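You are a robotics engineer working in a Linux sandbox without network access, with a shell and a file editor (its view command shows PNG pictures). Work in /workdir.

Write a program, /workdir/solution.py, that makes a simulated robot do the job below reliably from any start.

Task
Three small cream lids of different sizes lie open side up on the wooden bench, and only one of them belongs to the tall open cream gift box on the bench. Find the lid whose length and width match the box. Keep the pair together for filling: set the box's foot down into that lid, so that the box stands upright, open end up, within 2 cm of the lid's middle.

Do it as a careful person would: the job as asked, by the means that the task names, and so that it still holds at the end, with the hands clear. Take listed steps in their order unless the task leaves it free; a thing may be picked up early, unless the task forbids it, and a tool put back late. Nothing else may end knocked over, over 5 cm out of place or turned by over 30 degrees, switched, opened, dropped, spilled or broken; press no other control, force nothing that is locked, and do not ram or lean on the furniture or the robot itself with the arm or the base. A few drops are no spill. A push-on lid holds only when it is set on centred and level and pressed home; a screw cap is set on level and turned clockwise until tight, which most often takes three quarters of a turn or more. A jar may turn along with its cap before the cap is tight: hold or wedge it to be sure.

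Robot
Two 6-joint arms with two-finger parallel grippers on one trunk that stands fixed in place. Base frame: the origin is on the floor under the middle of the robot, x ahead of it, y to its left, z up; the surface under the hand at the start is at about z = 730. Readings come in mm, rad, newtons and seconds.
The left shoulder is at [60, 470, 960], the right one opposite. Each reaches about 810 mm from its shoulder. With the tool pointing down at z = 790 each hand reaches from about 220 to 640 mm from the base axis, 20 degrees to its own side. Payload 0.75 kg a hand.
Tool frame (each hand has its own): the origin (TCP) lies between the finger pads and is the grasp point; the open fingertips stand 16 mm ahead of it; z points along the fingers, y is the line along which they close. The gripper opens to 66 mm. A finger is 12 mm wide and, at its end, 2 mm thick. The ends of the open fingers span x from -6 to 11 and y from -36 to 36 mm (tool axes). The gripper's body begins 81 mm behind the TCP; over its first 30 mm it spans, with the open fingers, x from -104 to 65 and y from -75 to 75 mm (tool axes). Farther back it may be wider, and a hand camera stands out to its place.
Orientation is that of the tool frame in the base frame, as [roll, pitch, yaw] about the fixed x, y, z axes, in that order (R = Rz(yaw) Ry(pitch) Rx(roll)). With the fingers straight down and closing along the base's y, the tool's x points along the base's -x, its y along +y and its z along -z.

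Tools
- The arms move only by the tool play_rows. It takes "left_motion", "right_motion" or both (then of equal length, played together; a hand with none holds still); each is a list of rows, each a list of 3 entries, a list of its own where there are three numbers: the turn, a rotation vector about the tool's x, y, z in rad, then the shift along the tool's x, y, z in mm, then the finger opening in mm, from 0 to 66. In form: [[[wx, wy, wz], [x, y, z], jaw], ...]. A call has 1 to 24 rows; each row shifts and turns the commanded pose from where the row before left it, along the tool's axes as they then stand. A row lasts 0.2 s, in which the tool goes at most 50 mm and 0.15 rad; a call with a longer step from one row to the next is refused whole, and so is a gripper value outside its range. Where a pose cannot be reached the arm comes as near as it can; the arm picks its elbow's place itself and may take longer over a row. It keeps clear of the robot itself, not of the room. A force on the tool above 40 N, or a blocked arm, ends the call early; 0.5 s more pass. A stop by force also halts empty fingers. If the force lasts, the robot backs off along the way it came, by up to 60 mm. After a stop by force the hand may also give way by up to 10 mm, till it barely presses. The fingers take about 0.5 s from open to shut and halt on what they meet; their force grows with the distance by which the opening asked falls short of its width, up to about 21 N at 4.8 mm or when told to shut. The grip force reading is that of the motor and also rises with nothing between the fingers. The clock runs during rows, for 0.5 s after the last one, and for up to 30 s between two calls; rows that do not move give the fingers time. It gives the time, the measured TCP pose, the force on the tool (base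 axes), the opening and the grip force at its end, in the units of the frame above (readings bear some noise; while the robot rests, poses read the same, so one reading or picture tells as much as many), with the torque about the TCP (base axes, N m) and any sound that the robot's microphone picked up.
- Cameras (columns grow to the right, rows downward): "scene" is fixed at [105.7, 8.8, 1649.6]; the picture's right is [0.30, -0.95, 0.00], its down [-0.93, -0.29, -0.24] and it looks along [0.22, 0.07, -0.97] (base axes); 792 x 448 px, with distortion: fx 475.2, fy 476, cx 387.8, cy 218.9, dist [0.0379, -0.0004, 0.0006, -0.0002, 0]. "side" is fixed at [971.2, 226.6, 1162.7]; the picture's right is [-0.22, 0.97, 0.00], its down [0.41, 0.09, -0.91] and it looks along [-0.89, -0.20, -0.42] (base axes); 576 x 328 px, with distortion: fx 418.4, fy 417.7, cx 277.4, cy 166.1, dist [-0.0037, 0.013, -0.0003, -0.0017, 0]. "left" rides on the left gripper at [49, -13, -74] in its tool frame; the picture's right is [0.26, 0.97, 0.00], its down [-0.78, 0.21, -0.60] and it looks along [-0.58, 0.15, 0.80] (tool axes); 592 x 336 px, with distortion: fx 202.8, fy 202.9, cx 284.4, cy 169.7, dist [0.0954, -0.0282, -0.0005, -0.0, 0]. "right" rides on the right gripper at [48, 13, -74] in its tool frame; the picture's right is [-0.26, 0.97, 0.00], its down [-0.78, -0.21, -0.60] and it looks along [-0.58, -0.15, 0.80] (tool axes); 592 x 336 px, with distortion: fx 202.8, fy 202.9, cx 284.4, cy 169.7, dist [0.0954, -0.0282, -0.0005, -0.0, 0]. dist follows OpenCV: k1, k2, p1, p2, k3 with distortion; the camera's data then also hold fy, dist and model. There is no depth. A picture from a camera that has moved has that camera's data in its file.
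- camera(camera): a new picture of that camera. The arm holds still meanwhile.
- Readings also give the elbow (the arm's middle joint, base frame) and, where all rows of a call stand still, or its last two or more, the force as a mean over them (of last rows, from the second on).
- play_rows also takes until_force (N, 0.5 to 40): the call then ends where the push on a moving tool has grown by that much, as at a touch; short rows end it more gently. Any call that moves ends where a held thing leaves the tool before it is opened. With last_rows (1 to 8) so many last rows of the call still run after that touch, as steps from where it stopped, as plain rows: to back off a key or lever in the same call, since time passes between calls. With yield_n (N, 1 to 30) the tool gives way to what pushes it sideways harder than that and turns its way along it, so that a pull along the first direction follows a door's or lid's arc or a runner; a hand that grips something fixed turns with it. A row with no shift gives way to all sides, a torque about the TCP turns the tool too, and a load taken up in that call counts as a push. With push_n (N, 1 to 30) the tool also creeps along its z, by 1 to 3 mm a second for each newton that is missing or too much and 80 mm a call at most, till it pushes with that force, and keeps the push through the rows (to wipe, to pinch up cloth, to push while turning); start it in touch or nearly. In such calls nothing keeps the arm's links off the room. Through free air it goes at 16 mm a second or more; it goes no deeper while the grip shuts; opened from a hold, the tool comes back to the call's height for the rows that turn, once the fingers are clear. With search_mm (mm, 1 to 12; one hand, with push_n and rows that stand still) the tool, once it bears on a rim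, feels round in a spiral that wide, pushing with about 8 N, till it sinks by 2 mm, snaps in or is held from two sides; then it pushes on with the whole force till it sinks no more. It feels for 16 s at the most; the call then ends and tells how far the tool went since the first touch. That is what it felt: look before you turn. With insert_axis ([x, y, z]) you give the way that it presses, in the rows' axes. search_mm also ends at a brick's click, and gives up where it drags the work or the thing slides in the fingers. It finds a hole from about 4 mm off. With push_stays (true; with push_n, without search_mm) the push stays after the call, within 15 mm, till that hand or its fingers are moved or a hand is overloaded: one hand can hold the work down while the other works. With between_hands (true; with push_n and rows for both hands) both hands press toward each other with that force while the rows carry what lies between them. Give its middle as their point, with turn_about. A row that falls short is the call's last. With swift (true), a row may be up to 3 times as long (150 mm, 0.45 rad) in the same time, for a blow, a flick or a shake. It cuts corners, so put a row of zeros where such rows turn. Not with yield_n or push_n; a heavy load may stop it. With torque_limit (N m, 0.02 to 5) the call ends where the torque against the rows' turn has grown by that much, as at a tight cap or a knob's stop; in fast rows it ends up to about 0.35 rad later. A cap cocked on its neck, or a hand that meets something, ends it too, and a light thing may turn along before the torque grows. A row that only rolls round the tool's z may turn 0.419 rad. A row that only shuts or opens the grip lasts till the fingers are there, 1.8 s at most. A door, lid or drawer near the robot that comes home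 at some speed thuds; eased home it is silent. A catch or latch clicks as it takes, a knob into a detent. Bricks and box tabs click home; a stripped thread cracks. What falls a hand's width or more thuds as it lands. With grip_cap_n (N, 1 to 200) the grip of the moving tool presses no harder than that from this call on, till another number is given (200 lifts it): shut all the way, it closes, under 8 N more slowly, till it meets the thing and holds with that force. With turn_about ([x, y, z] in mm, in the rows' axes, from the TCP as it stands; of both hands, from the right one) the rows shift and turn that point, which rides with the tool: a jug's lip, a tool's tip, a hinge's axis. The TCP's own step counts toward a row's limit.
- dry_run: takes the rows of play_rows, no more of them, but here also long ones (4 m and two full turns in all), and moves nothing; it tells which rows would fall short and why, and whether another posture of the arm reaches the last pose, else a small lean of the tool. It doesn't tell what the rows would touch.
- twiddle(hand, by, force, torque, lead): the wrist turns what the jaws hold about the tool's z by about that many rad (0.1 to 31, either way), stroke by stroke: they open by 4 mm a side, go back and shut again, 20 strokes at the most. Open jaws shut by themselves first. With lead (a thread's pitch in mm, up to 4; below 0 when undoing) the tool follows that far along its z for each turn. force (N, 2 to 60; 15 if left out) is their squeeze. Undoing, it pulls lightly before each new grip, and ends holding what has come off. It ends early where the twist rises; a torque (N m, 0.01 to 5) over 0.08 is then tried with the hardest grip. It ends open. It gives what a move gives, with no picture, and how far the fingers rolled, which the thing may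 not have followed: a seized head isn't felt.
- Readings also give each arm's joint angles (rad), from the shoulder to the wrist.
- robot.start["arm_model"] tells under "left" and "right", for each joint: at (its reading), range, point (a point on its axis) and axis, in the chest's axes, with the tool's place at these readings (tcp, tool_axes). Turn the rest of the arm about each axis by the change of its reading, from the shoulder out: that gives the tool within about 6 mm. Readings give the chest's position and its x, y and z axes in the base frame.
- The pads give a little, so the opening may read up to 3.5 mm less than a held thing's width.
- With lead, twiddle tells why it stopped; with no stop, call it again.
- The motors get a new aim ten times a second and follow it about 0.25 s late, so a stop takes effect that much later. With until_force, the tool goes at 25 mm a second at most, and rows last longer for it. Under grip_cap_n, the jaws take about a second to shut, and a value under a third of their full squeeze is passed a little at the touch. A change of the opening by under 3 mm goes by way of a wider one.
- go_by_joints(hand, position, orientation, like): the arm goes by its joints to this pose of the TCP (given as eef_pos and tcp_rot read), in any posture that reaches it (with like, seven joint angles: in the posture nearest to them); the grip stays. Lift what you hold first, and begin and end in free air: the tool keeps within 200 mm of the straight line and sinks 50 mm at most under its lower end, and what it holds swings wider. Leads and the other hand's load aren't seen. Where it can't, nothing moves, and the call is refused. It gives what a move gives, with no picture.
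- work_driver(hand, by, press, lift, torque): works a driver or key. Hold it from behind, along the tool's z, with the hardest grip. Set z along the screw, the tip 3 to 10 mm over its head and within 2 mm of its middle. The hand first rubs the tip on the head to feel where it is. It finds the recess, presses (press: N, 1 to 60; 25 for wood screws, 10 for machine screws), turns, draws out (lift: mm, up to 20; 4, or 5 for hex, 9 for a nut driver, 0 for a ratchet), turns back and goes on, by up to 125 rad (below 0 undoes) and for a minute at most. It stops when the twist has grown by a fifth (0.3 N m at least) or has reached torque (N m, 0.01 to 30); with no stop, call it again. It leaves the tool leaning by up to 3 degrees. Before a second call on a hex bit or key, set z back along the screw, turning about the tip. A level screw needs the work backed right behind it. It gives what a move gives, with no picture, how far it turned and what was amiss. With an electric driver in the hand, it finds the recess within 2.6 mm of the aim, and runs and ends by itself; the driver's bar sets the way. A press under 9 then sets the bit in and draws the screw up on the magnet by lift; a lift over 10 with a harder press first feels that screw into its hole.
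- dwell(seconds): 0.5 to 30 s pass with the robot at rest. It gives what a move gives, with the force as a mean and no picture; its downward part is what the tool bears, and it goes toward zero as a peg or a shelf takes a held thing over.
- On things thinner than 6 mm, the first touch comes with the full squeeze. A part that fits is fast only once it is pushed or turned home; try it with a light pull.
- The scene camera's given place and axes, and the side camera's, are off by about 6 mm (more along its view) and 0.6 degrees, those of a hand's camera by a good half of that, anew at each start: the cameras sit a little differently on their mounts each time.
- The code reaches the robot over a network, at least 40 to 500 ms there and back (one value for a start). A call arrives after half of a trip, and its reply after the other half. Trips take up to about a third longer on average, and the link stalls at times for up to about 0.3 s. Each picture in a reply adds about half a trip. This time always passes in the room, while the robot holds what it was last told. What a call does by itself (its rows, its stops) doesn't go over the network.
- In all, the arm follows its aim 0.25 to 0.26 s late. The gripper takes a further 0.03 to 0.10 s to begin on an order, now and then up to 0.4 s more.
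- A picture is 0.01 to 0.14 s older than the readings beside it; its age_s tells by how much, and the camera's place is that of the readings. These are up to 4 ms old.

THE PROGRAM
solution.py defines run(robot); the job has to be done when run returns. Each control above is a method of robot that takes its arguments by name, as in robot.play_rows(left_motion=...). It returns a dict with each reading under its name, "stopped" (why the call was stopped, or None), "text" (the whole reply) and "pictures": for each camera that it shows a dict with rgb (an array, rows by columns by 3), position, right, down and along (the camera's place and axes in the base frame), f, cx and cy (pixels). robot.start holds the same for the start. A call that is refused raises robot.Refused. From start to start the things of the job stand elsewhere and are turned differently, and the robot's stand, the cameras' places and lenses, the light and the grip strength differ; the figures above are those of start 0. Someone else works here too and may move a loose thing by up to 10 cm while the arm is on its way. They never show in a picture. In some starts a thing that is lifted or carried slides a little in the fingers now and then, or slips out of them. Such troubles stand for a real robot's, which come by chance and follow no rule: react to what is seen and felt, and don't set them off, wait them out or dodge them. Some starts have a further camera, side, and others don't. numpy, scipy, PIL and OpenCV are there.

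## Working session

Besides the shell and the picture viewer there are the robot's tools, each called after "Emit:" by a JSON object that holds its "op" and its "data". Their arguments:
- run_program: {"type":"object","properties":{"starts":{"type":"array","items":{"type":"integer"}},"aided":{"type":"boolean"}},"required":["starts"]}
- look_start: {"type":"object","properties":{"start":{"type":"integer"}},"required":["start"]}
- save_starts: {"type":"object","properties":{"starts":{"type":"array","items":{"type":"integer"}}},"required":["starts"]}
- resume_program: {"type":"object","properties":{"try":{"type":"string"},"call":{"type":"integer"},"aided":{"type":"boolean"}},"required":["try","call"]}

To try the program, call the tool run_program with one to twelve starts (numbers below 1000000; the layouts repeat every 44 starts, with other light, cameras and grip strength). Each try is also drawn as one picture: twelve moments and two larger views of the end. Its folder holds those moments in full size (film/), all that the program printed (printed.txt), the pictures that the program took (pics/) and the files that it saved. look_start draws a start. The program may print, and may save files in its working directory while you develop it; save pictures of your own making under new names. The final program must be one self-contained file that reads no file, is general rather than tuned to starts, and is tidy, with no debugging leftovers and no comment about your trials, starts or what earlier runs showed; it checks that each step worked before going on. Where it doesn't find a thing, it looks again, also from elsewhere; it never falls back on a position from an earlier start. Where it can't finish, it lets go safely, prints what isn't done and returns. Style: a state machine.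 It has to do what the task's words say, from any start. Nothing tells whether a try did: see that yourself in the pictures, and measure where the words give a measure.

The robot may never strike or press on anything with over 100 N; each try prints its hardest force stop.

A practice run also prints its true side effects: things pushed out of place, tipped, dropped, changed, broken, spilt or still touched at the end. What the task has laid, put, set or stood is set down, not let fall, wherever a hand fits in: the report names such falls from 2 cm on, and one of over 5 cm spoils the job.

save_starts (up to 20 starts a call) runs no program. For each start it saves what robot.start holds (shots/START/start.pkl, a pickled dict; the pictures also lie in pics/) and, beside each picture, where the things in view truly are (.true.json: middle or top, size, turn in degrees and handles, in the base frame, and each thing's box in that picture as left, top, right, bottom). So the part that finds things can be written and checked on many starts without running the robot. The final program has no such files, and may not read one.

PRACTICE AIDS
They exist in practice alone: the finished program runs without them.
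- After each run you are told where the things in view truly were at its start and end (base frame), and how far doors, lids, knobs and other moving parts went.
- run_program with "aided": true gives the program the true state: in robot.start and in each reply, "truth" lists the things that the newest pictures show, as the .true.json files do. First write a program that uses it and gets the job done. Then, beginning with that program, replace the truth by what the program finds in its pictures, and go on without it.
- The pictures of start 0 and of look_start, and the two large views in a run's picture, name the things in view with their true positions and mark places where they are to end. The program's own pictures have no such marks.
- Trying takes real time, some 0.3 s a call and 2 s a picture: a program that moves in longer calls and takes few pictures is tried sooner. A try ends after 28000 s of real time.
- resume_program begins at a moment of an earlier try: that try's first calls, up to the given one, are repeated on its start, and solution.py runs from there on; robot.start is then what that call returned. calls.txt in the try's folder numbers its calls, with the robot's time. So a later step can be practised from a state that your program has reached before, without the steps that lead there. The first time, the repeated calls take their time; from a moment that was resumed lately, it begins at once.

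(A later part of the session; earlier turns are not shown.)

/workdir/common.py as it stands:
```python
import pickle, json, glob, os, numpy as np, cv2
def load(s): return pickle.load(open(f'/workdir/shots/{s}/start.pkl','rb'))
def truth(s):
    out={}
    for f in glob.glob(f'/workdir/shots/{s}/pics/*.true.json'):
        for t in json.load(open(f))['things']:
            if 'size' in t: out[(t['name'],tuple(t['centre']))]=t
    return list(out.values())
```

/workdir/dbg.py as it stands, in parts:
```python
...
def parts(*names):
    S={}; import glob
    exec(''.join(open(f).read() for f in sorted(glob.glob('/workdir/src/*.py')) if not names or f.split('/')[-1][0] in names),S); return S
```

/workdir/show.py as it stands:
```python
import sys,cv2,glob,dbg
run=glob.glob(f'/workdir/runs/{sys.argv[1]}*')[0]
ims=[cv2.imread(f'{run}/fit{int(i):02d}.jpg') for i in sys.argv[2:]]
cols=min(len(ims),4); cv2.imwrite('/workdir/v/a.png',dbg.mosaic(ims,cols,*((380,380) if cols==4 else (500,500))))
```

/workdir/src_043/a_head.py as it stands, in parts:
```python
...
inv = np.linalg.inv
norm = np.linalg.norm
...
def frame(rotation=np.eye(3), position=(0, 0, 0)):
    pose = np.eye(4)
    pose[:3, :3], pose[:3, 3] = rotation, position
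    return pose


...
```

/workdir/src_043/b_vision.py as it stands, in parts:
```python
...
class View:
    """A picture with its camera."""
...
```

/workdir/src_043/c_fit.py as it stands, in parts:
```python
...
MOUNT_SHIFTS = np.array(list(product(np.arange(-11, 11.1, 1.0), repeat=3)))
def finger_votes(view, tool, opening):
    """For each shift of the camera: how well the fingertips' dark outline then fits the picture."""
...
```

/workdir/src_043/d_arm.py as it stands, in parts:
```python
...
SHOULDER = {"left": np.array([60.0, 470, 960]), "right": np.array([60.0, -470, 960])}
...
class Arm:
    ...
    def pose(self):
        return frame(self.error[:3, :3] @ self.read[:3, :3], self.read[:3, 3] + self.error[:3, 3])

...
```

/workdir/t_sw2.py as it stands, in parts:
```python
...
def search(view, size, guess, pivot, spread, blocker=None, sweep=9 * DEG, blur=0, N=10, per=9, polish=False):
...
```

```bash
cd /workdir; sed -n '/plan right/,$p' runs/045_start79/out.txt | grep -v "identify\|STATE plan\|STATE survey" | cut -c1-150 | sed 's/ box lid / L/; s/ t0 f0;$//' | tr -s ' ' | awk 'NR<=24 || NR>=58' | head -150
```

```text
 plan right width 2.0 lean 40 [-43.5 6.5 111. ] box [547.9 -7.9] -33 lid [ 659.6 -109.9] -25
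STATE approach call 31 
 fit#7 box sup 0.76 n 53 d [ 0.8 -1.4 -2.3] [ 1.4 0.9 -0.8]
 sight True off grasp [ -4.7 -17.3 65.1] err [-3.7 5.1 1.2] [-1.4 -0.9 0.8]
 fit#8 box sup 0.92 n 76 d [-0.4 -0.4 -0.7] [-0.9 0.8 0.1]
 sight True off grasp [ -0.6 -13.7 35.1] err [-5.3 3.3 1.6] [-0.5 -1.7 0.6]
 fit#9 box sup 0.93 n 76 d [-0.3 -0.5 0.4] [-0. 0.1 0.1]
 sight True off grasp [ 1.2 -6.9 19.6] err [-5.2 3.7 1.1] [-0.5 -1.8 0.5]
 fit#10 box sup 0.86 n 69 d [ 0.3 -0.1 0.2] [ 0. -0.1 -0. ]
 sight True off grasp [ 0.8 0.5 -0.2] err [-5.2 3.8 1. ] [-0.5 -1.7 0.5]
STATE pick call 40 
 truth@45 box [549 -4 787] -33 t0 f0; L[ 660 -106 741] -26
 fit#11 box sup 0.85 n 67 d [ 0.9 1.2 -0.4] [-0.8 0.1 -0.7]
 in hand True [0.3 1.6 0.5] [ 0.1 -0. -1.1] width 0.8
 truth@48 box [549 -4 840] -33 t0 f53; L[ 660 -106 741] -26
 fit#12 box sup 0.85 n 67 d [-0.2 -0.1 -0. ] [ 0.1 -0.1 0. ]
 in hand True [0.3 1.6 0.5] [ 0.1 -0. -1.1] width 0.8
STATE put_back call 49 the box was not gripped firmly
 truth@52 box [550 -5 840] -34 t0 f53; L[ 660 -106 741] -26
 fit#13 box sup 0.84 n 66 d [-0.2 -0. -0.1] [ 0. -0.1 0. ]
 in hand True [0.3 1.6 0.5] [ 0.1 -0. -1.1] width 0.8
 truth@60 box [549 -2 786] -34 t0 f0; L[ 660 -106 741] -26
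 plan right width 2.0 lean 40 [-43.5 6.5 111. ] box [547.8 -4.7] -35 lid [ 659.6 -109.9] -25
STATE approach call 60 
 in hand True [ 5.4 4.7 -0.4] [ 0.4 0.1 -0.5] width 0.8
 truth@104 box [551 -3 836] -33 t0 f50; L[ 660 -106 741] -26
 fit#26 box sup 0.80 n 59 d [ 0. 0.1 -0.1] [-0.1 0.1 -0. ]
 in hand True [ 5.4 4.7 -0.4] [ 0.4 0.1 -0.5] width 0.8
STATE carry call 105 
 truth@107 box [ 635 -117 832] -27 t3 f44; L[ 660 -106 741] -26
 fit#27 box sup 0.76 n 59 d [-4.4 -0.1 5.8] [ 0.1 -3.8 0.1]
 in hand True [5.4 5. 0.6] [-3.4 0.2 -0.4] width 1.5
STATE tilt call 108 
STATE measure call 110 
 truth@114 box [ 654 -119 840] -26 t19 f43; L[ 660 -106 741] -26
 fit#28 box sup 0.81 n 63 d [ 0.4 0.4 -0.1] [-0.1 0.2 0.2]
 in hand True [5.4 5. 0.6] [-3.4 0.2 -0.4] width 1.5
 truth@116 box [ 654 -119 839] -26 t19 f42; L[ 660 -106 741] -26
 fit#29 lid sup 0.86 n 27 d [-2.3 3.1 -6.5] [ 1.8 -1.4 -1.5]
 fit#30 box sup 0.88 n 40 d [ 4. -4.8 -3.9] [-0.9 0.7 -0.2]
 sight [ 13.9 -83.7 -53. ] eye dist 269
 truth@119 box [ 654 -119 837] -26 t19 f40; L[ 660 -106 741] -26
 fit#31 box sup 0.80 n 63 d [ 0.4 0.3 -0.1] [-0.1 0.2 0.2]
 in hand True [5.4 5. 0.6] [-3.4 0.2 -0.4] width 1.5
 fit#32 lid sup 0.94 n 18 d [-9.3 -4.6 -0.3] [ 0.1 0. -1.2]
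 fit#33 box sup 0.74 n 42 d [ 4.9 -4.3 -4.8] [-1.8 1.2 -0.4]
 sight [ 62.4 -55.7 -54.9] eye dist 295
 triangulate miss 1.7 angle 33
 measure enter call 121 inset [11.1 3.5] depth -18.3 rpy [16.9 -9.2 0. ] ERR [-0.4 -0.4 0.1]
STATE enter call 121 
 lead_to True call 122 inset [10.8 8.7] depth -9.2 rpy [ 18.8 -11. -0.1] 
 truth@123 box [ 652 -115 829] -26 t21 f31; L[ 660 -106 741] -26
 fit#34 box sup 0.81 n 64 d [ 0.4 0.3 -0. ] [-0.1 0.2 0.2]
 in hand True [5.4 5. 0.6] [-3.4 0.2 -0.4] width 1.5
 lead_to True call 125 inset [10.1 8.9] depth 6.7 rpy [ 18.9 -10.9 -0.1] 
STATE seat call 125 
 truth@129 box [ 656 -110 797] -28 t13 f2; L[ 665 -114 741] -27
 fit#35 box sup 0.53 n 31 d [ 7. 0.1 -21.2] [-0.1 8.5 -0. ]
 in hand True [ 5.4 8.4 -9. ] [ 5.1 0.1 -0.5] width 3.5
 seat lift_out call 130 inset [-1. -9.1] depth 1.4 rpy [-7.1 -0.3 1.5] 
STATE lift_out call 130 the box did not go down into the lid
 truth@132 box [ 648 -103 819] -24 t1 f32; L[ 648 -104 741] -24
 fit#36 box sup 0.73 n 57 d [-0.7 1.4 22.3] [-0.4 -6.1 0.7]
 in hand True [5.3 4.3 5.2] [-1. -0.6 -0.2] width 1.5
STATE tilt call 133 
STATE measure call 135 
 truth@138 box [ 637 -121 843] -25 t21 f45; L[ 648 -104 741] -24
 fit#37 box sup 0.77 n 60 d [0. 0. 0.1] [-0. 0. -0.]
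 in hand True [5.3 4.3 5.2] [-1. -0.6 -0.2] width 1.5
 fit#38 lid sup 0.94 n 33 d [ 9.2 10.2 0.7] [-0.1 -0.1 2.6]
 fit#39 box sup 0.91 n 45 d [ 1.8 -7.8 0.7] [ 0.1 -0.6 -0. ]
 sight [ 13. -83.3 -53.8] eye dist 263
 truth@143 box [ 637 -121 841] -25 t21 f43; L[ 648 -104 741] -24
 fit#40 box sup 0.77 n 60 d [ 0. -0. 0.1] [ 0. 0. -0.]
 in hand True [5.3 4.3 5.2] [-1. -0.6 -0.2] width 1.5
 truth@145 box [ 637 -121 840] -25 t21 f43; L[ 648 -104 741] -24
 fit#41 lid sup 0.97 n 19 d [-9.9 -5.7 -0.2] [-0.1 -0. -1.5]
 fit#42 box sup 0.73 n 43 d [ 3.7 -8.2 -1. ] [-0.6 -0. -0.1]
 sight [ 62. -55.3 -55.8] eye dist 291
 triangulate miss 2.1 angle 33
 measure enter call 145 inset [ 9.5 -0.7] depth -20.7 rpy [ 18. -10.2 -0.5] ERR [-0.3 -0.4 0.2]
STATE enter call 145 
 lead_to True call 147 inset [9. 9.4] depth -7.4 rpy [ 19. -10.9 -0.3] 
 truth@148 box [ 639 -113 827] -25 t22 f29; L[ 648 -104 741] -24
 fit#43 box sup 0.75 n 59 d [-0. -0.1 0.1] [ 0. 0. -0.]
 in hand True [5.3 4.3 5.2] [-1. -0.6 -0.2] width 1.5
 lead_to True call 151 inset [10. 11.7] depth 6.3 rpy [ 19.3 -10.9 -0.2] 
STATE seat call 151 
 truth@155 box [ 644 -102 809] -25 t5 f19; L[ 646 -104 747] -24 t15 f-1;
 fit#44 box sup 0.62 n 49 d [ 3.1 -2.5 -1. ] [ 0.4 1. -1.3]
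 in hand True [5.3 5.9 7.4] [-0. 0.5 -1. ] width 1.5
 seat lift_out call 156 inset [6.5 8.2] depth 4.9 rpy [ 1.3 -2. 1.3] 
STATE lift_out call 156 
 truth@158 box [645 -96 837] -25 t8 f47; L[645 -99 741] -26
 fit#45 box sup 0.68 n 55 d [-10.1 2. 9.4] [-0.1 -6.6 1.3]
 in hand True [5.4 5.2 7. ] [-6.6 -0.3 -0.1] width 1.5
STATE tilt call 159 
STATE measure call 161 
 truth@163 box [ 626 -117 848] -25 t21 f50; L[645 -99 741] -26
 fit#46 box sup 0.75 n 60 d [0.1 0.5 0.2] [-0.1 0.1 0.2]
 in hand True [5.4 5.2 7. ] [-6.6 -0.3 -0.1] width 1.5
 truth@165 box [ 626 -118 847] -25 t21 f50; L[645 -99 741] -26
 fit#47 lid sup 0.95 n 41 d [18.7 14.7 -1.5] [ 0.3 -0. -0.4]
 fit#48 box sup 0.76 n 50 d [ -3.5 -12.3 5.6] [0.6 0.9 1.4]
 sight [ 38.2 -83.5 -39.5] eye dist 254
 truth@170 box [ 626 -119 844] -25 t21 f46; L[645 -99 741] -26
 fit#49 box sup 0.75 n 60 d [0.2 0.6 0.2] [-0.1 0.1 0.3]
 in hand True [5.4 5.2 7. ] [-6.6 -0.3 -0.1] width 1.5
 truth@172 box [ 626 -119 843] -25 t21 f46; L[645 -99 741] -26
 fit#50 lid sup 0.73 n 22 d [ 6.9 -19.5 -10.7] [-13.3 4.3 1.6]
 fit#51 box sup 0.71 n 57 d [-11.4 -7. 18.1] [14.4 0.7 -0.9]
 sight [ 10.9 -51.9 -84.8] eye dist 313
 triangulate miss 33.4 angle 38
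 truth@175 box [ 626 -119 842] -25 t21 f45; L[645 -99 741] -26
 fit#52 box sup 0.76 n 61 d [0.2 0.5 0.2] [-0.1 0.1 0.2]
 in hand True [5.4 5.2 7. ] [-6.6 -0.3 -0.1] width 1.5
 fit#53 lid sup 0.73 n 13 d [ 15.6 -24.4 40.3] [ 6.7 -7.3 -6.2]
 fit#54 box sup 0.58 n 31 d [-17.3 -11. 31.8] [ 4.9 -5.9 6.2]
 sight [ 89.5 -4. -44.4] eye dist 415
 triangulate miss 64.1 angle 57
 triangulate miss 9.7 angle 61
 measure enter call 177 inset [-5.7 -4.1] depth -32.1 rpy [ 31.6 -10. 0.2] ERR [-13. -6.8 8.6]
STATE enter call 177 
 lead_to True call 178 inset [ 8.7 11.2] depth -9.6 rpy [ 19.2 -10.5 0.3] 
 truth@179 box [651 -99 826] -25 t13 f30; L[645 -99 741] -26
 fit#55 box sup 0.68 n 56 d [0.1 0.7 0.3] [-0.1 0.1 0.4]
 in hand True [5.4 5.2 7. ] [-6.6 -0.3 -0.1] width 1.5
 lead_to True call 184 inset [ 8.3 11.6] depth 5.8 rpy [ 19.1 -11.1 0.3] 
STATE seat call 184 
 truth@188 box [647 -96 814] -32 t22 f13; L[651 -94 749] -29 t20 f0;
 fit#56 box sup 0.31 n 9 d [ 57.3 -0.2 -57.3] [ 0. 33.2 -0.1]
 in hand False [5.4 5.2 7. ] [-6.6 -0.3 -0.1] width 4.0
 seat lift_out call 189 inset [-9.9 -8.2] depth 8.0 rpy [ 2.4 -1. 0.6] 
STATE lift_out call 189 
 truth@191 box [636 -90 839] -28 t12 f47; L[644 -87 741] -29
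 fit#57 box sup 0.80 n 84 d [-37.4 -2. 16.4] [ 1.2 -21.8 0.1]
 in hand True [5.3 7.9 3.4] [-28.5 0.6 0.7] width 1.5
STATE tilt call 192 
STATE put_back call 192 the lid is out of reach with this grip
 truth@196 box [523 -40 826] -33 t2 f38; L[644 -87 741] -29
 fit#58 box sup 0.72 n 74 d [-0.4 1. 3.5] [-0.7 -0.4 -0.5]
 in hand True [5.2 8.2 6.3] [-28.9 0.2 -0. ] width 1.5
 STOPPED call 208 play_rows stopped in row 9 (right hand): the force on the tool passed its limit at 40 N (the readings are from after the stop); th
STATE recover call 210 the right arm stopped: stopped in row 9 (right hand): the force on the tool passed its limit at 40 N (the readings are from aft
 truth@213 box [ 279 -511 1034] -89 t10 f244; L[644 -87 741] -29
 truth@214 box [ 278 -511 1033] -89 t10 f243; L[644 -87 741] -29
 truth@216 box [ 277 -511 1032] -89 t9 f243; L[644 -87 741] -29
 truth@219 box [ 328 -194 1109] -25 t22 f314; L[644 -87 741] -29
 truth@222 box [ 277 -510 1032] -89 t9 f243; L[644 -87 741] -29
 truth@225 box [ 244 -211 1109] -15 t22 f315; L[644 -87 741] -29
```

View /workdir/runs/045_start79/film.png

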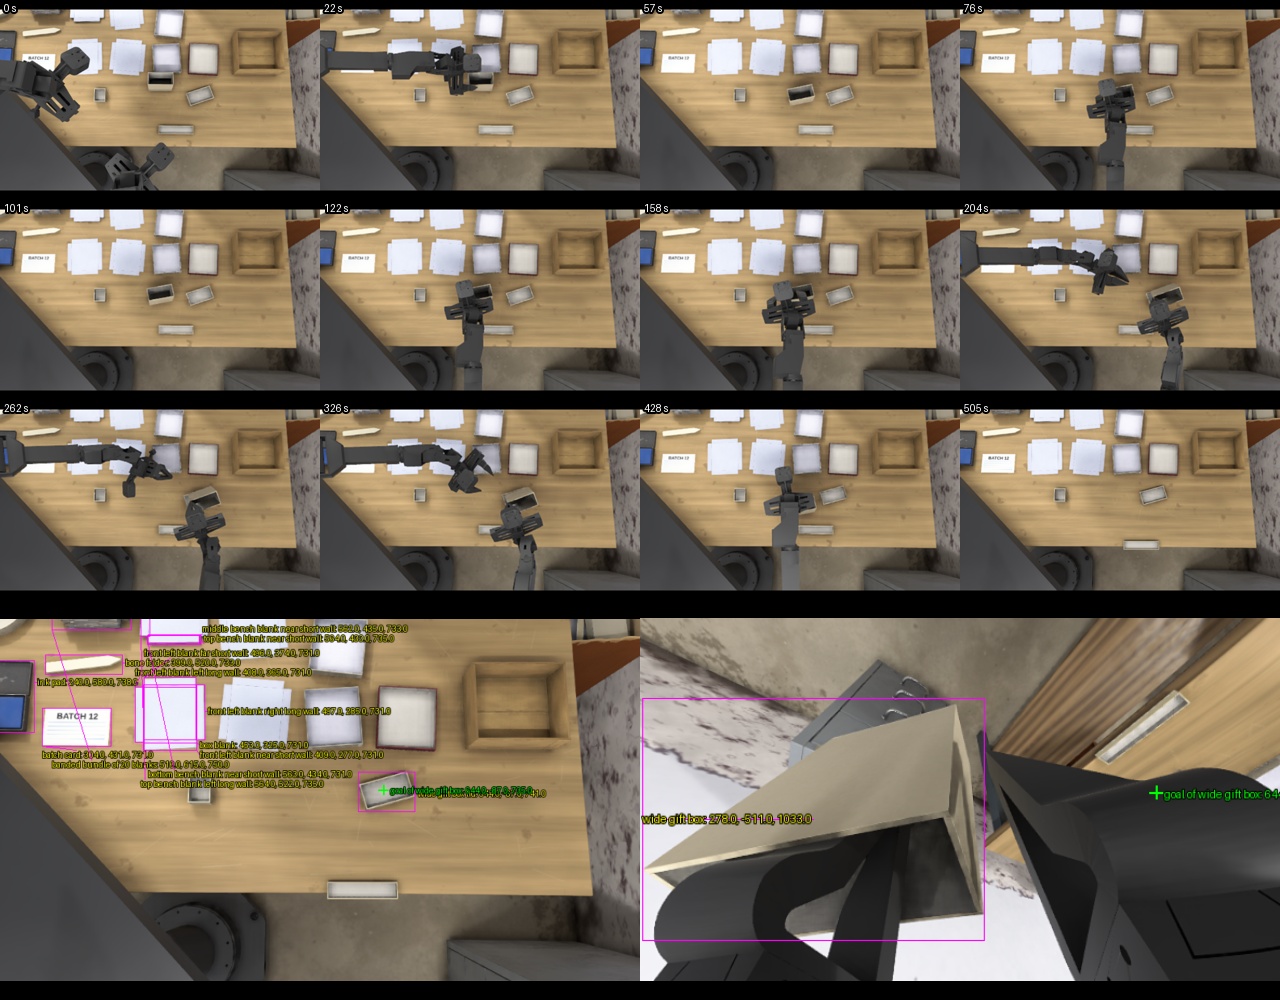

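```bash
cd /workdir && cat > t_votes.py <<'E'
from common import *; import dbg, sys
S=dbg.parts(); globals().update(S); np.set_printoptions(precision=0,suppress=True,linewidth=170)
def looks(d):
    L=pickle.load(open(d+'/log.pkl','rb')); st=L[0]['reply']; out=[]; width={}; mounts={}
    for side in SHOULDER:
        j=json.load(open(f'{d}/pics/000_{side}.json')); j['rgb']=np.zeros((4,4,3))
        mounts[side]=inv(frame(Rotation.from_euler('xyz',st[side+'_tcp_rot']).as_matrix(),st[side+'_eef_pos']))@View(j).pose
    files={s:sorted(glob.glob(f'{d}/pics/*_{s}.json'))[1:] for s in SHOULDER}; n={s:0 for s in SHOULDER}
    for e in L:
        if e['kind']=='camera' and e['args']['camera'] in SHOULDER:
            s=e['args']['camera']; f=files[s][n[s]] if n[s]<len(files[s]) else None; n[s]+=1
            if e['state']=='approach' and f:
                j=json.load(open(f)); j['rgb']=cv2.imread(f[:-4]+'png')[:,:,::-1]; v=View(j)
                out.append((s,v,v.pose@inv(mounts[s]),width[s],mounts[s]))
        elif 'reply' in e and 'left_grip_width' in e['reply']:
            width={s:e['reply'][s+'_grip_width'] for s in SHOULDER}
    return out
if __name__=='__main__':
  for d in sorted(x for a in sys.argv[1:] for x in glob.glob(f'runs/{a}*')):
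    tot={s:-0.002*np.sum(MOUNT_SHIFTS**2,1) for s in SHOULDER}; print(d)
    for s,v,tool,w,_ in looks(d):
        votes=finger_votes(v,tool,w); tot[s]=tot[s]+votes; b=(votes-0.002*np.sum(MOUNT_SHIFTS**2,1)).argmax()
        print('  ',s[0],round(w),MOUNT_SHIFTS[b],'%.1f'%votes[b],'sum',MOUNT_SHIFTS[tot[s].argmax()])
E
python3 t_votes.py 045_start79 044_start23
```

```text
runs/044_start23
   r 66 [-6. -2.  8.] 2.8 sum [-6. -2.  8.]
   r 36 [-6. -2.  8.] 2.5 sum [-6. -2.  8.]
   r 36 [-6. -2.  8.] 2.1 sum [-6. -2.  8.]
   r 36 [ 0. -3. -7.] 1.4 sum [-6. -2.  8.]
runs/045_start79
   l 66 [-1.  1. -1.] 2.3 sum [-1.  1. -1.]
   l 66 [-1.  1. -1.] 2.3 sum [-1.  1. -1.]
   l 66 [-1.  1. -1.] 2.4 sum [-1.  1. -1.]
   l 66 [ 0.  4. -1.] 0.8 sum [-1.  1. -1.]
   r 66 [ 3. -1. -1.] 2.9 sum [ 3. -1. -1.]
   r 36 [ 2. -1.  1.] 3.0 sum [ 3. -1. -1.]
   r 36 [ 2. -1.  1.] 2.7 sum [ 3. -1. -1.]
   r 36 [ 2. -1.  1.] 1.8 sum [ 3. -1. -1.]
   r 66 [ 3. -1. -1.] 2.9 sum [ 3. -1. -1.]
   r 46 [ 4. -1. -2.] 2.3 sum [ 3. -1. -1.]
   r 36 [ 2. -1.  1.] 2.7 sum [ 3. -1. -1.]
   r 36 [ 3. -1. -1.] 1.9 sum [ 3. -1. -1.]
   r 66 [ 3. -1. -1.] 3.0 sum [ 3. -1. -1.]
   r 45 [ 2. -1.  1.] 2.9 sum [ 3. -1. -1.]
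   r 36 [ 2. -1.  1.] 2.7 sum [ 3. -1. -1.]
   r 36 [ 2. -1.  1.] 1.9 sum [ 3. -1. -1.]
```

```bash
cd /workdir && sed -n '/plan right/,$p' runs/045_start79/out.txt | grep -v "identify\|STATE plan\|STATE survey" | cut -c1-150 | sed 's/ box lid / L/; s/ t0 f0;$//' | tr -s ' ' | awk 'NR>24 && NR<58'; python3 show.py 045_start79 11 17 18 21 23 24 25 26
```

```text
 fit#14 box sup 0.81 n 66 d [-3. -7. -1.9] [-0.3 2.4 0.7]
 sight True off grasp [ -6.7 -18. 62. ] err [-3.9 6.7 0.2] [ 0.3 -2.4 -0.7]
 fit#15 box sup 0.94 n 77 d [ 2.5 3.5 -1.2] [ 0.7 -0.7 -0.1]
 sight True off grasp [ -0. -14.4 35.1] err [-4.8 5.1 1.6] [-0.5 -1.7 -0.6]
 fit#16 box sup 0.93 n 75 d [-0.5 -0.2 0.3] [0.1 0.2 0.3]
 sight True off grasp [ 1.7 -7. 20.1] err [-4.6 5.6 1.1] [-0.5 -1.9 -0.9]
 fit#17 box sup 0.87 n 66 d [-6.3 -0.2 0.9] [-0.1 -0.2 1. ]
 sight True off grasp [ 6.6 4.9 -0.7] err [2.8 6. 0.3] [-0.4 -1.6 -1.9]
STATE pick call 69 
 truth@73 box [544 1 787] -33 t0 f0; L[ 660 -106 741] -26
 fit#18 box sup 0.85 n 64 d [ 0.1 4.8 -0.3] [-0.4 -0. -0.8]
 in hand True [ 5.3 -0. -0.6] [-0.1 0. -0.8] width 0.8
 truth@76 box [544 0 840] -33 t0 f53; L[ 660 -106 741] -26
 fit#19 box sup 0.78 n 59 d [-0.3 -0.3 -0. ] [ 0.1 -0.1 -0.1]
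 in hand True [ 5.3 -0. -0.6] [-0.1 0. -0.8] width 0.8
STATE put_back call 77 
 truth@80 box [546 -1 839] -34 t0 f52; L[ 660 -106 741] -26
 fit#20 box sup 0.80 n 58 d [-0.2 -0.2 -0. ] [ 0.1 -0.1 -0. ]
 in hand True [ 5.3 -0. -0.6] [-0.1 0. -0.8] width 0.8
 truth@89 box [549 -1 786] -33 t0 f0; L[ 660 -106 741] -26
 plan right width 2.0 lean 40 [-43.5 6.5 111. ] box [548.3 -4.9] -33 lid [ 659.6 -109.9] -25
STATE approach call 89 
 fit#21 box sup 0.82 n 57 d [-1.1 -2.5 -3.4] [ 0.5 1.7 -1.2]
 sight True off grasp [ -4.9 -20.1 63.1] err [-4.6 2.9 1.9] [-0.5 -1.7 1.2]
 fit#22 box sup 0.92 n 75 d [0.5 0. 0.1] [-0. -0.1 -0.2]
 sight True off grasp [ -0.5 -12. 35. ] err [-4.8 2.6 1.8] [-0.4 -1.6 1.4]
 fit#23 box sup 0.93 n 75 d [-0.7 -0.3 0.4] [0.1 0.3 0.4]
 sight True off grasp [ 1.3 -6.9 19.7] err [-4.6 3.4 1.2] [-0.5 -1.9 1. ]
 fit#24 box sup 0.87 n 69 d [ 0.9 -0.1 -0. ] [-0. -0.4 0. ]
 sight True off grasp [0.5 0.6 0.4] err [-4.7 3.4 1.5] [-0.5 -1.5 1. ]
STATE pick call 98 
 truth@101 box [551 -3 786] -33 t0 f0; L[ 660 -106 741] -26
 fit#25 box sup 0.81 n 62 d [ 1.9 2.6 -2.6] [-0. 0.1 -0.2]
```

View /workdir/v/a.png

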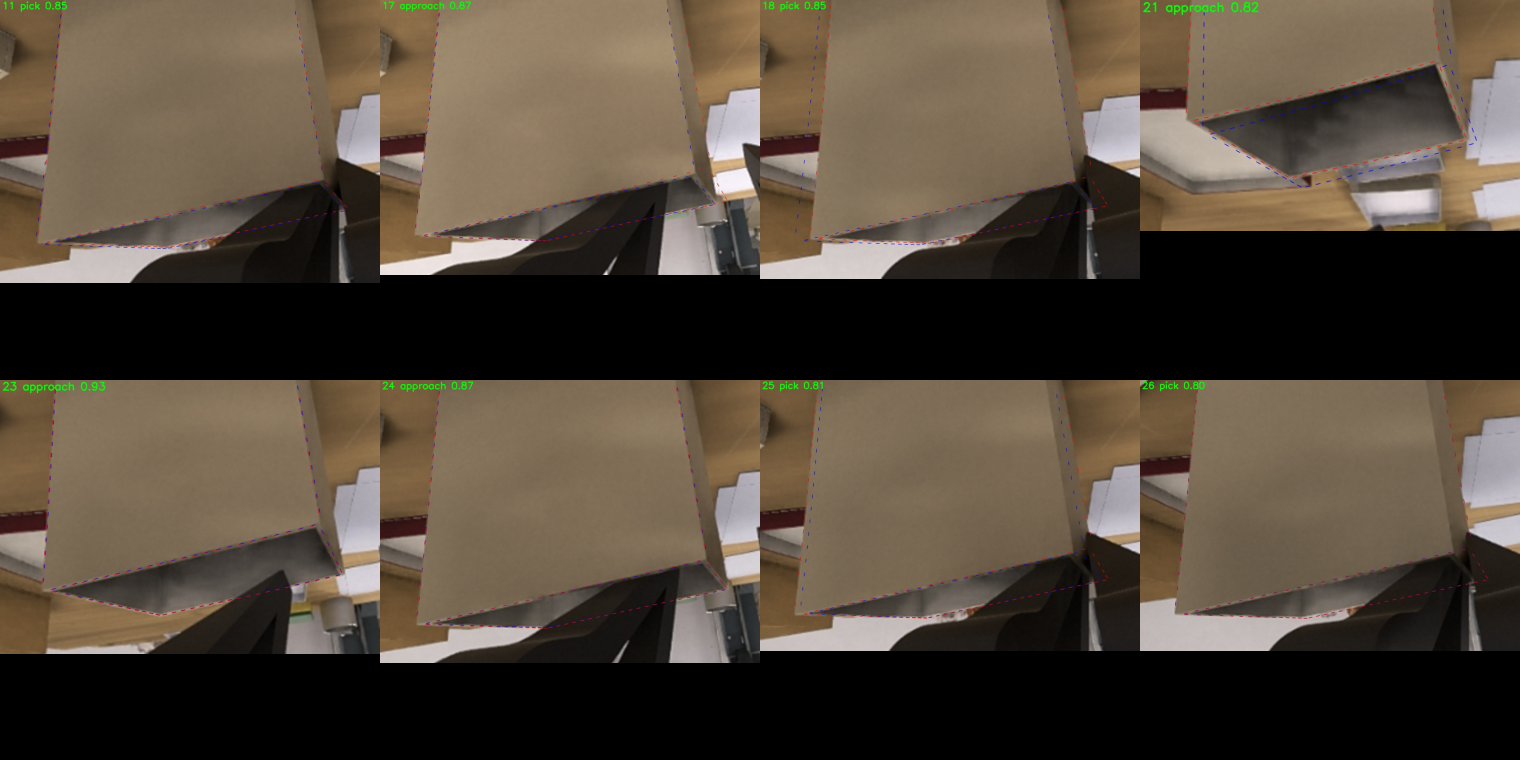

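```bash
cd /workdir && python3 - <<'E'
import pickle,glob
for d in sorted(glob.glob('runs/04[345]*'))+sorted(glob.glob('runs/033*')):
    L=pickle.load(open(d+'/log.pkl','rb'))
    r=[e['reply'] for e in L if e['state']=='seat' and e['kind']=='play_rows'][0]
    print(d,[(r[s+'_grip_width'],r[s+'_grip_force']) for s in ('left','right')])
E
cat runs/006*/printed.txt | cut -c1-160 | head -30; echo; grep -h "seat lift_out" runs/0[1-4]*/out.txt | wc -l;  grep -h "seat release" runs/0[1-4]*/out.txt | wc -l; for f in $(grep -l "seat lift_out" runs/01[6-9]*/out.txt runs/0[2-4]*/out.txt); do echo $f $(grep -m1 "plan [lr]" $f | cut -c9-36) $(grep -B1 -m1 "seat lift_out" $f | head -1 | cut -c4-70); done
```

```text
runs/043_start35 [(9.5, 0.1), (1.4, 11.5)]
runs/044_start14 [(8.3, 0.1), (1.4, 8.5)]
runs/044_start21 [(7.2, 0.0), (0.8, 27.1)]
runs/044_start23 [(8.6, 0.0), (1.1, 22.9)]
runs/045_start15 [(7.9, 0.1), (0.7, 32.6)]
runs/045_start75 [(7.0, 0.0), (1.0, 25.7)]
runs/045_start79 [(7.8, 0.2), (1.5, 8.5)]
runs/033_start67 [(7.3, 0.1), (1.3, 12.6)]
runs/033_start68 [(42.8, 8.4), (8.8, 0.1)]
runs/033_start69 [(0.7, 33.2), (7.3, 0.1)]
runs/033_start70 [(42.7, 9.5), (8.4, 0.1)]
runs/033_start72 [(8.4, 0.0), (42.7, 9.0)]
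runs/033_start73 [(8.2, 0.0), (0.7, 33.2)]
runs/033_start74 [(42.6, 10.9), (7.5, 0.0)]
runs/033_start75 [(7.0, 0.0), (0.7, 32.8)]
STATE survey call 0
   truth [('box', [356.0, -25.0, 786.0], -45.0, 0), ('box lid', [478.0, 10.0, 741.0], 106.0, 0)]
STATE plan call 3
   left width 44.0 lean 20 [ 0.  0. 93.] box [355.8 -19.3] -45 lid [479.5  17.2] -72
STATE approach call 3
   fit#0 box sup 0.99 n 51 d [  3.5 -10.5  -1.5] [ 0.  -1.7  0. ]
  sight True tool in box [-21.1   8.2 180.2] mount [-6.  4.  3.] err [ 1.8 10.5  1.9] [-0.   1.7 -0. ]
   fit#1 box sup 0.95 n 60 d [-0.6 -0.8  0.4] [-0.2 -0.1 -0.2]
  sight True tool in box [ -9.    0.8 148.9] mount [-6.  4.  3.] err [ 2.7 10.9  1.5] [0.2 1.8 0.2]
   fit#2 box sup 0.90 n 64 d [-0.3 -0.2 -0.2] [-0.   0.  -0.1]
  sight True tool in box [ -5.8  -1.2 134.4] mount [-6.  4.  3.] err [ 3.  11.   1.8] [0.2 1.8 0.3]
STATE pick call 12
   fit#3 box sup 0.86 n 71 d [-0.5 -0.1  0.1] [-0.1  0.  -0.2]
  sight True tool in box [ 1.3  0.8 93.1] mount [-6.  4.  3.] err [ 3.5 11.   1.6] [0.3 1.7 0.5]
cap 2 33.9 43.3 4.2 None None
cap 3 35.6 43.3 3.8 None None
cap 4 37.2 43.3 4.0 None None
cap 5 38.8 43.3 4.4 None None
cap 6 40.4 43.3 4.3 None None
cap 7 42.0 43.3 4.5 None None
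cap 8 43.7 42.8 8.5 None None
cap 10 45.2 42.8 8.3 None None
cap 12 46.9 42.7 10.0 None None
cap 14 48.5 42.5 12.0 None None
cap 16 50.1 42.2 16.2 None None
cap 18 51.7 42.2 15.1 None None
cap 20 53.3 41.8 18.4 None None
cap 24 55.1 41.8 18.1 None None
   truth [('box', [356.0, -25.0, 787.0], -45.0, 0), ('box lid', [478.0, 10.0, 741.0], 106.0, 0)]
STATE survey call 0

16
83
runs/016_start3/out.txt left width 44.0 lean 20 [ 0. in hand True [ 4.8 -0.9 0.6] [ 0.4 10.3 0.2] width 42.9
runs/017_start19/out.txt right width 44.0 lean 40 [ 0 in hand True [6.7 6.9 5.3] [ 0.7 0.7 -0.7] width 1.0
runs/025_start51/out.txt right width 2.0 lean 30 [-43 in hand False [-0.1 2. -2.9] [ 0.1 -0. -0.8] width 2.6
runs/028_start71/out.txt left width 44.0 lean 40 [ 0. in hand True [ 4. -0.1 2.9] [ 0.6 15.3 0.3] width 42.6
runs/033_start74/out.txt left width 44.0 lean 30 [-12 in hand True [-0.3 0.2 -0.8] [ 0.3 -1.6 1.6] width 42.6
runs/035_start500023/out.txt right width 2.0 lean 30 [-43 in hand False [-0.2 2.5 1.8] [ 0.6 -0.2 0.2] width 3.0
runs/045_start79/out.txt left width 44.0 lean 40 [ 0. in hand True [ 5.4 8.4 -9. ] [ 5.1 0.1 -0.5] width 3.5
```

```bash
cd /workdir && cat > t_gate.py <<'E'
import glob,re,numpy as np
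np.set_printoptions(precision=1,suppress=True)
rows=[]
for f in sorted(glob.glob('runs/01[6-9]*/out.txt')+glob.glob('runs/0[2-4]*/out.txt')):
    T=open(f).read()
    if 'INJECT' in T: continue
    for blk in T.split('STATE ')[1:]:
        if not blk.startswith('measure'): continue
        e=re.search(r'ERR \[(.*?)\]',blk); err=np.linalg.norm(np.array(e[1].split(),float)) if e else -1
        for m in re.finditer(r'fit#(\d+) lid sup ([\d.]+) n (\d+) d \[(.*?)\] \[(.*?)\]\n(?:\s+fit#\d+ box sup ([\d.]+) n (\d+) d \[(.*?)\] \[(.*?)\])?',blk):
            v=lambda s:np.linalg.norm(np.array(s.split(),float)) if s else -1
            rows.append((f[5:-8],int(m[1]),float(m[2]),int(m[3]),v(m[4]),v(m[5]),float(m[6] or 0),v(m[8]),v(m[9]),err))
A=np.array([r[2:] for r in rows]); print(len(A)); 
for k,n in enumerate('lidsup n lid_d lid_rot boxsup box_d box_rot err'.split()): print(n,np.percentile(A[:,k],[2,10,50,90,95,98,100]))
for r in rows:
    if r[5]>7 or r[8]>7 or r[9]>3.5: print(r[0],r[1],np.array(r[2:]))
E
python3 t_gate.py
```

```text
169
lidsup [0.7 0.8 0.9 1.  1.  1.  1. ]
n [12.4 20.8 33.  44.  47.  48.6 55. ]
lid_d [ 2.8  6.3 13.7 26.5 32.7 41.6 51.2]
lid_rot [ 0.6  1.   2.4  5.5  6.9  8.1 14.1]
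boxsup [0.6 0.7 0.8 0.9 0.9 1.  1. ]
box_d [ 1.4  2.3  8.6 16.3 21.4 26.8 37.8]
box_rot [ 0.3  0.7  2.1  5.5  6.7  8.7 14.4]
err [ 0.5  0.6  1.4  3.6  4.   7.3 17. ]
017_start18 7 [ 0.8 17.  43.6  8.   0.8 17.5  4.7  2.3]
017_start19 36 [ 0.8 22.  24.2  1.4  0.9 10.4  3.7  5.3]
017_start19 39 [ 0.9 25.  15.2  1.3  0.8  2.4  0.8  5.3]
017_start21 7 [ 0.9 33.  15.7  1.6  0.8  8.8  0.2  3.6]
017_start21 10 [ 1.  26.  10.5  1.3  0.7  9.1  0.8  3.6]
017_start22 7 [ 0.9 41.  15.   7.8  0.9  3.8  0.5  0.5]
018_start19 8 [ 0.9 41.  15.   3.8  0.7 13.3  5.8  7.3]
018_start19 11 [ 0.9 26.  17.6  1.6  0.8 12.7  3.6  7.3]
019_start24 8 [ 0.9 21.  23.9  3.6  0.7  5.9  9.1  1.6]
024_start46 11 [ 0.9 31.   3.1  2.5  0.7 19.7  7.3  1.6]
025_start53 8 [ 0.9 32.  18.   2.9  0.9  7.   4.6  3.9]
025_start53 11 [ 0.9 17.  26.4  3.2  0.9 15.8  4.3  3.9]
027_start58 11 [ 0.7 18.  31.8  3.   0.8  9.5  8.   3.1]
027_start60 15 [ 0.9 28.   4.6  2.5  0.9 10.7  4.5  3.6]
027_start60 18 [ 0.8 27.   8.1  1.3  0.8  6.9  5.   3.6]
028_start104 8 [ 1.  43.  23.2  2.4  0.6  9.4  4.8  3.8]
028_start104 11 [ 0.9 22.   6.1  0.9  0.7 27.9  9.2  3.8]
028_start104 14 [ 1.  29.   8.9  2.2  0.8 24.8  6.8  3.8]
028_start66 8 [ 0.9 45.  20.   7.4  0.9  5.   0.7  0.9]
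028_start66 11 [ 0.9 38.  19.3  2.6  0.5 28.8  7.5  0.9]
033_start75 8 [ 0.9 40.  20.8  7.8  0.9  6.8  0.7  0.6]
035_start500023 53 [ 0.8 21.  28.5  2.5  1.  16.3  1.2  4. ]
035_start500023 56 [ 0.8 10.  42.8  8.3  0.9 37.7  6.3  4. ]
045_start75 29 [ 0.9 37.  18.7  8.2  0.9  9.7  2.   1.6]
045_start79 47 [ 0.9 41.  23.8  0.5  0.8 14.   1.8 17. ]
045_start79 50 [ 0.7 22.  23.3 14.1  0.7 22.5 14.4 17. ]
045_start79 53 [ 0.7 13.  49.6 11.7  0.6 37.8  9.9 17. ]
```

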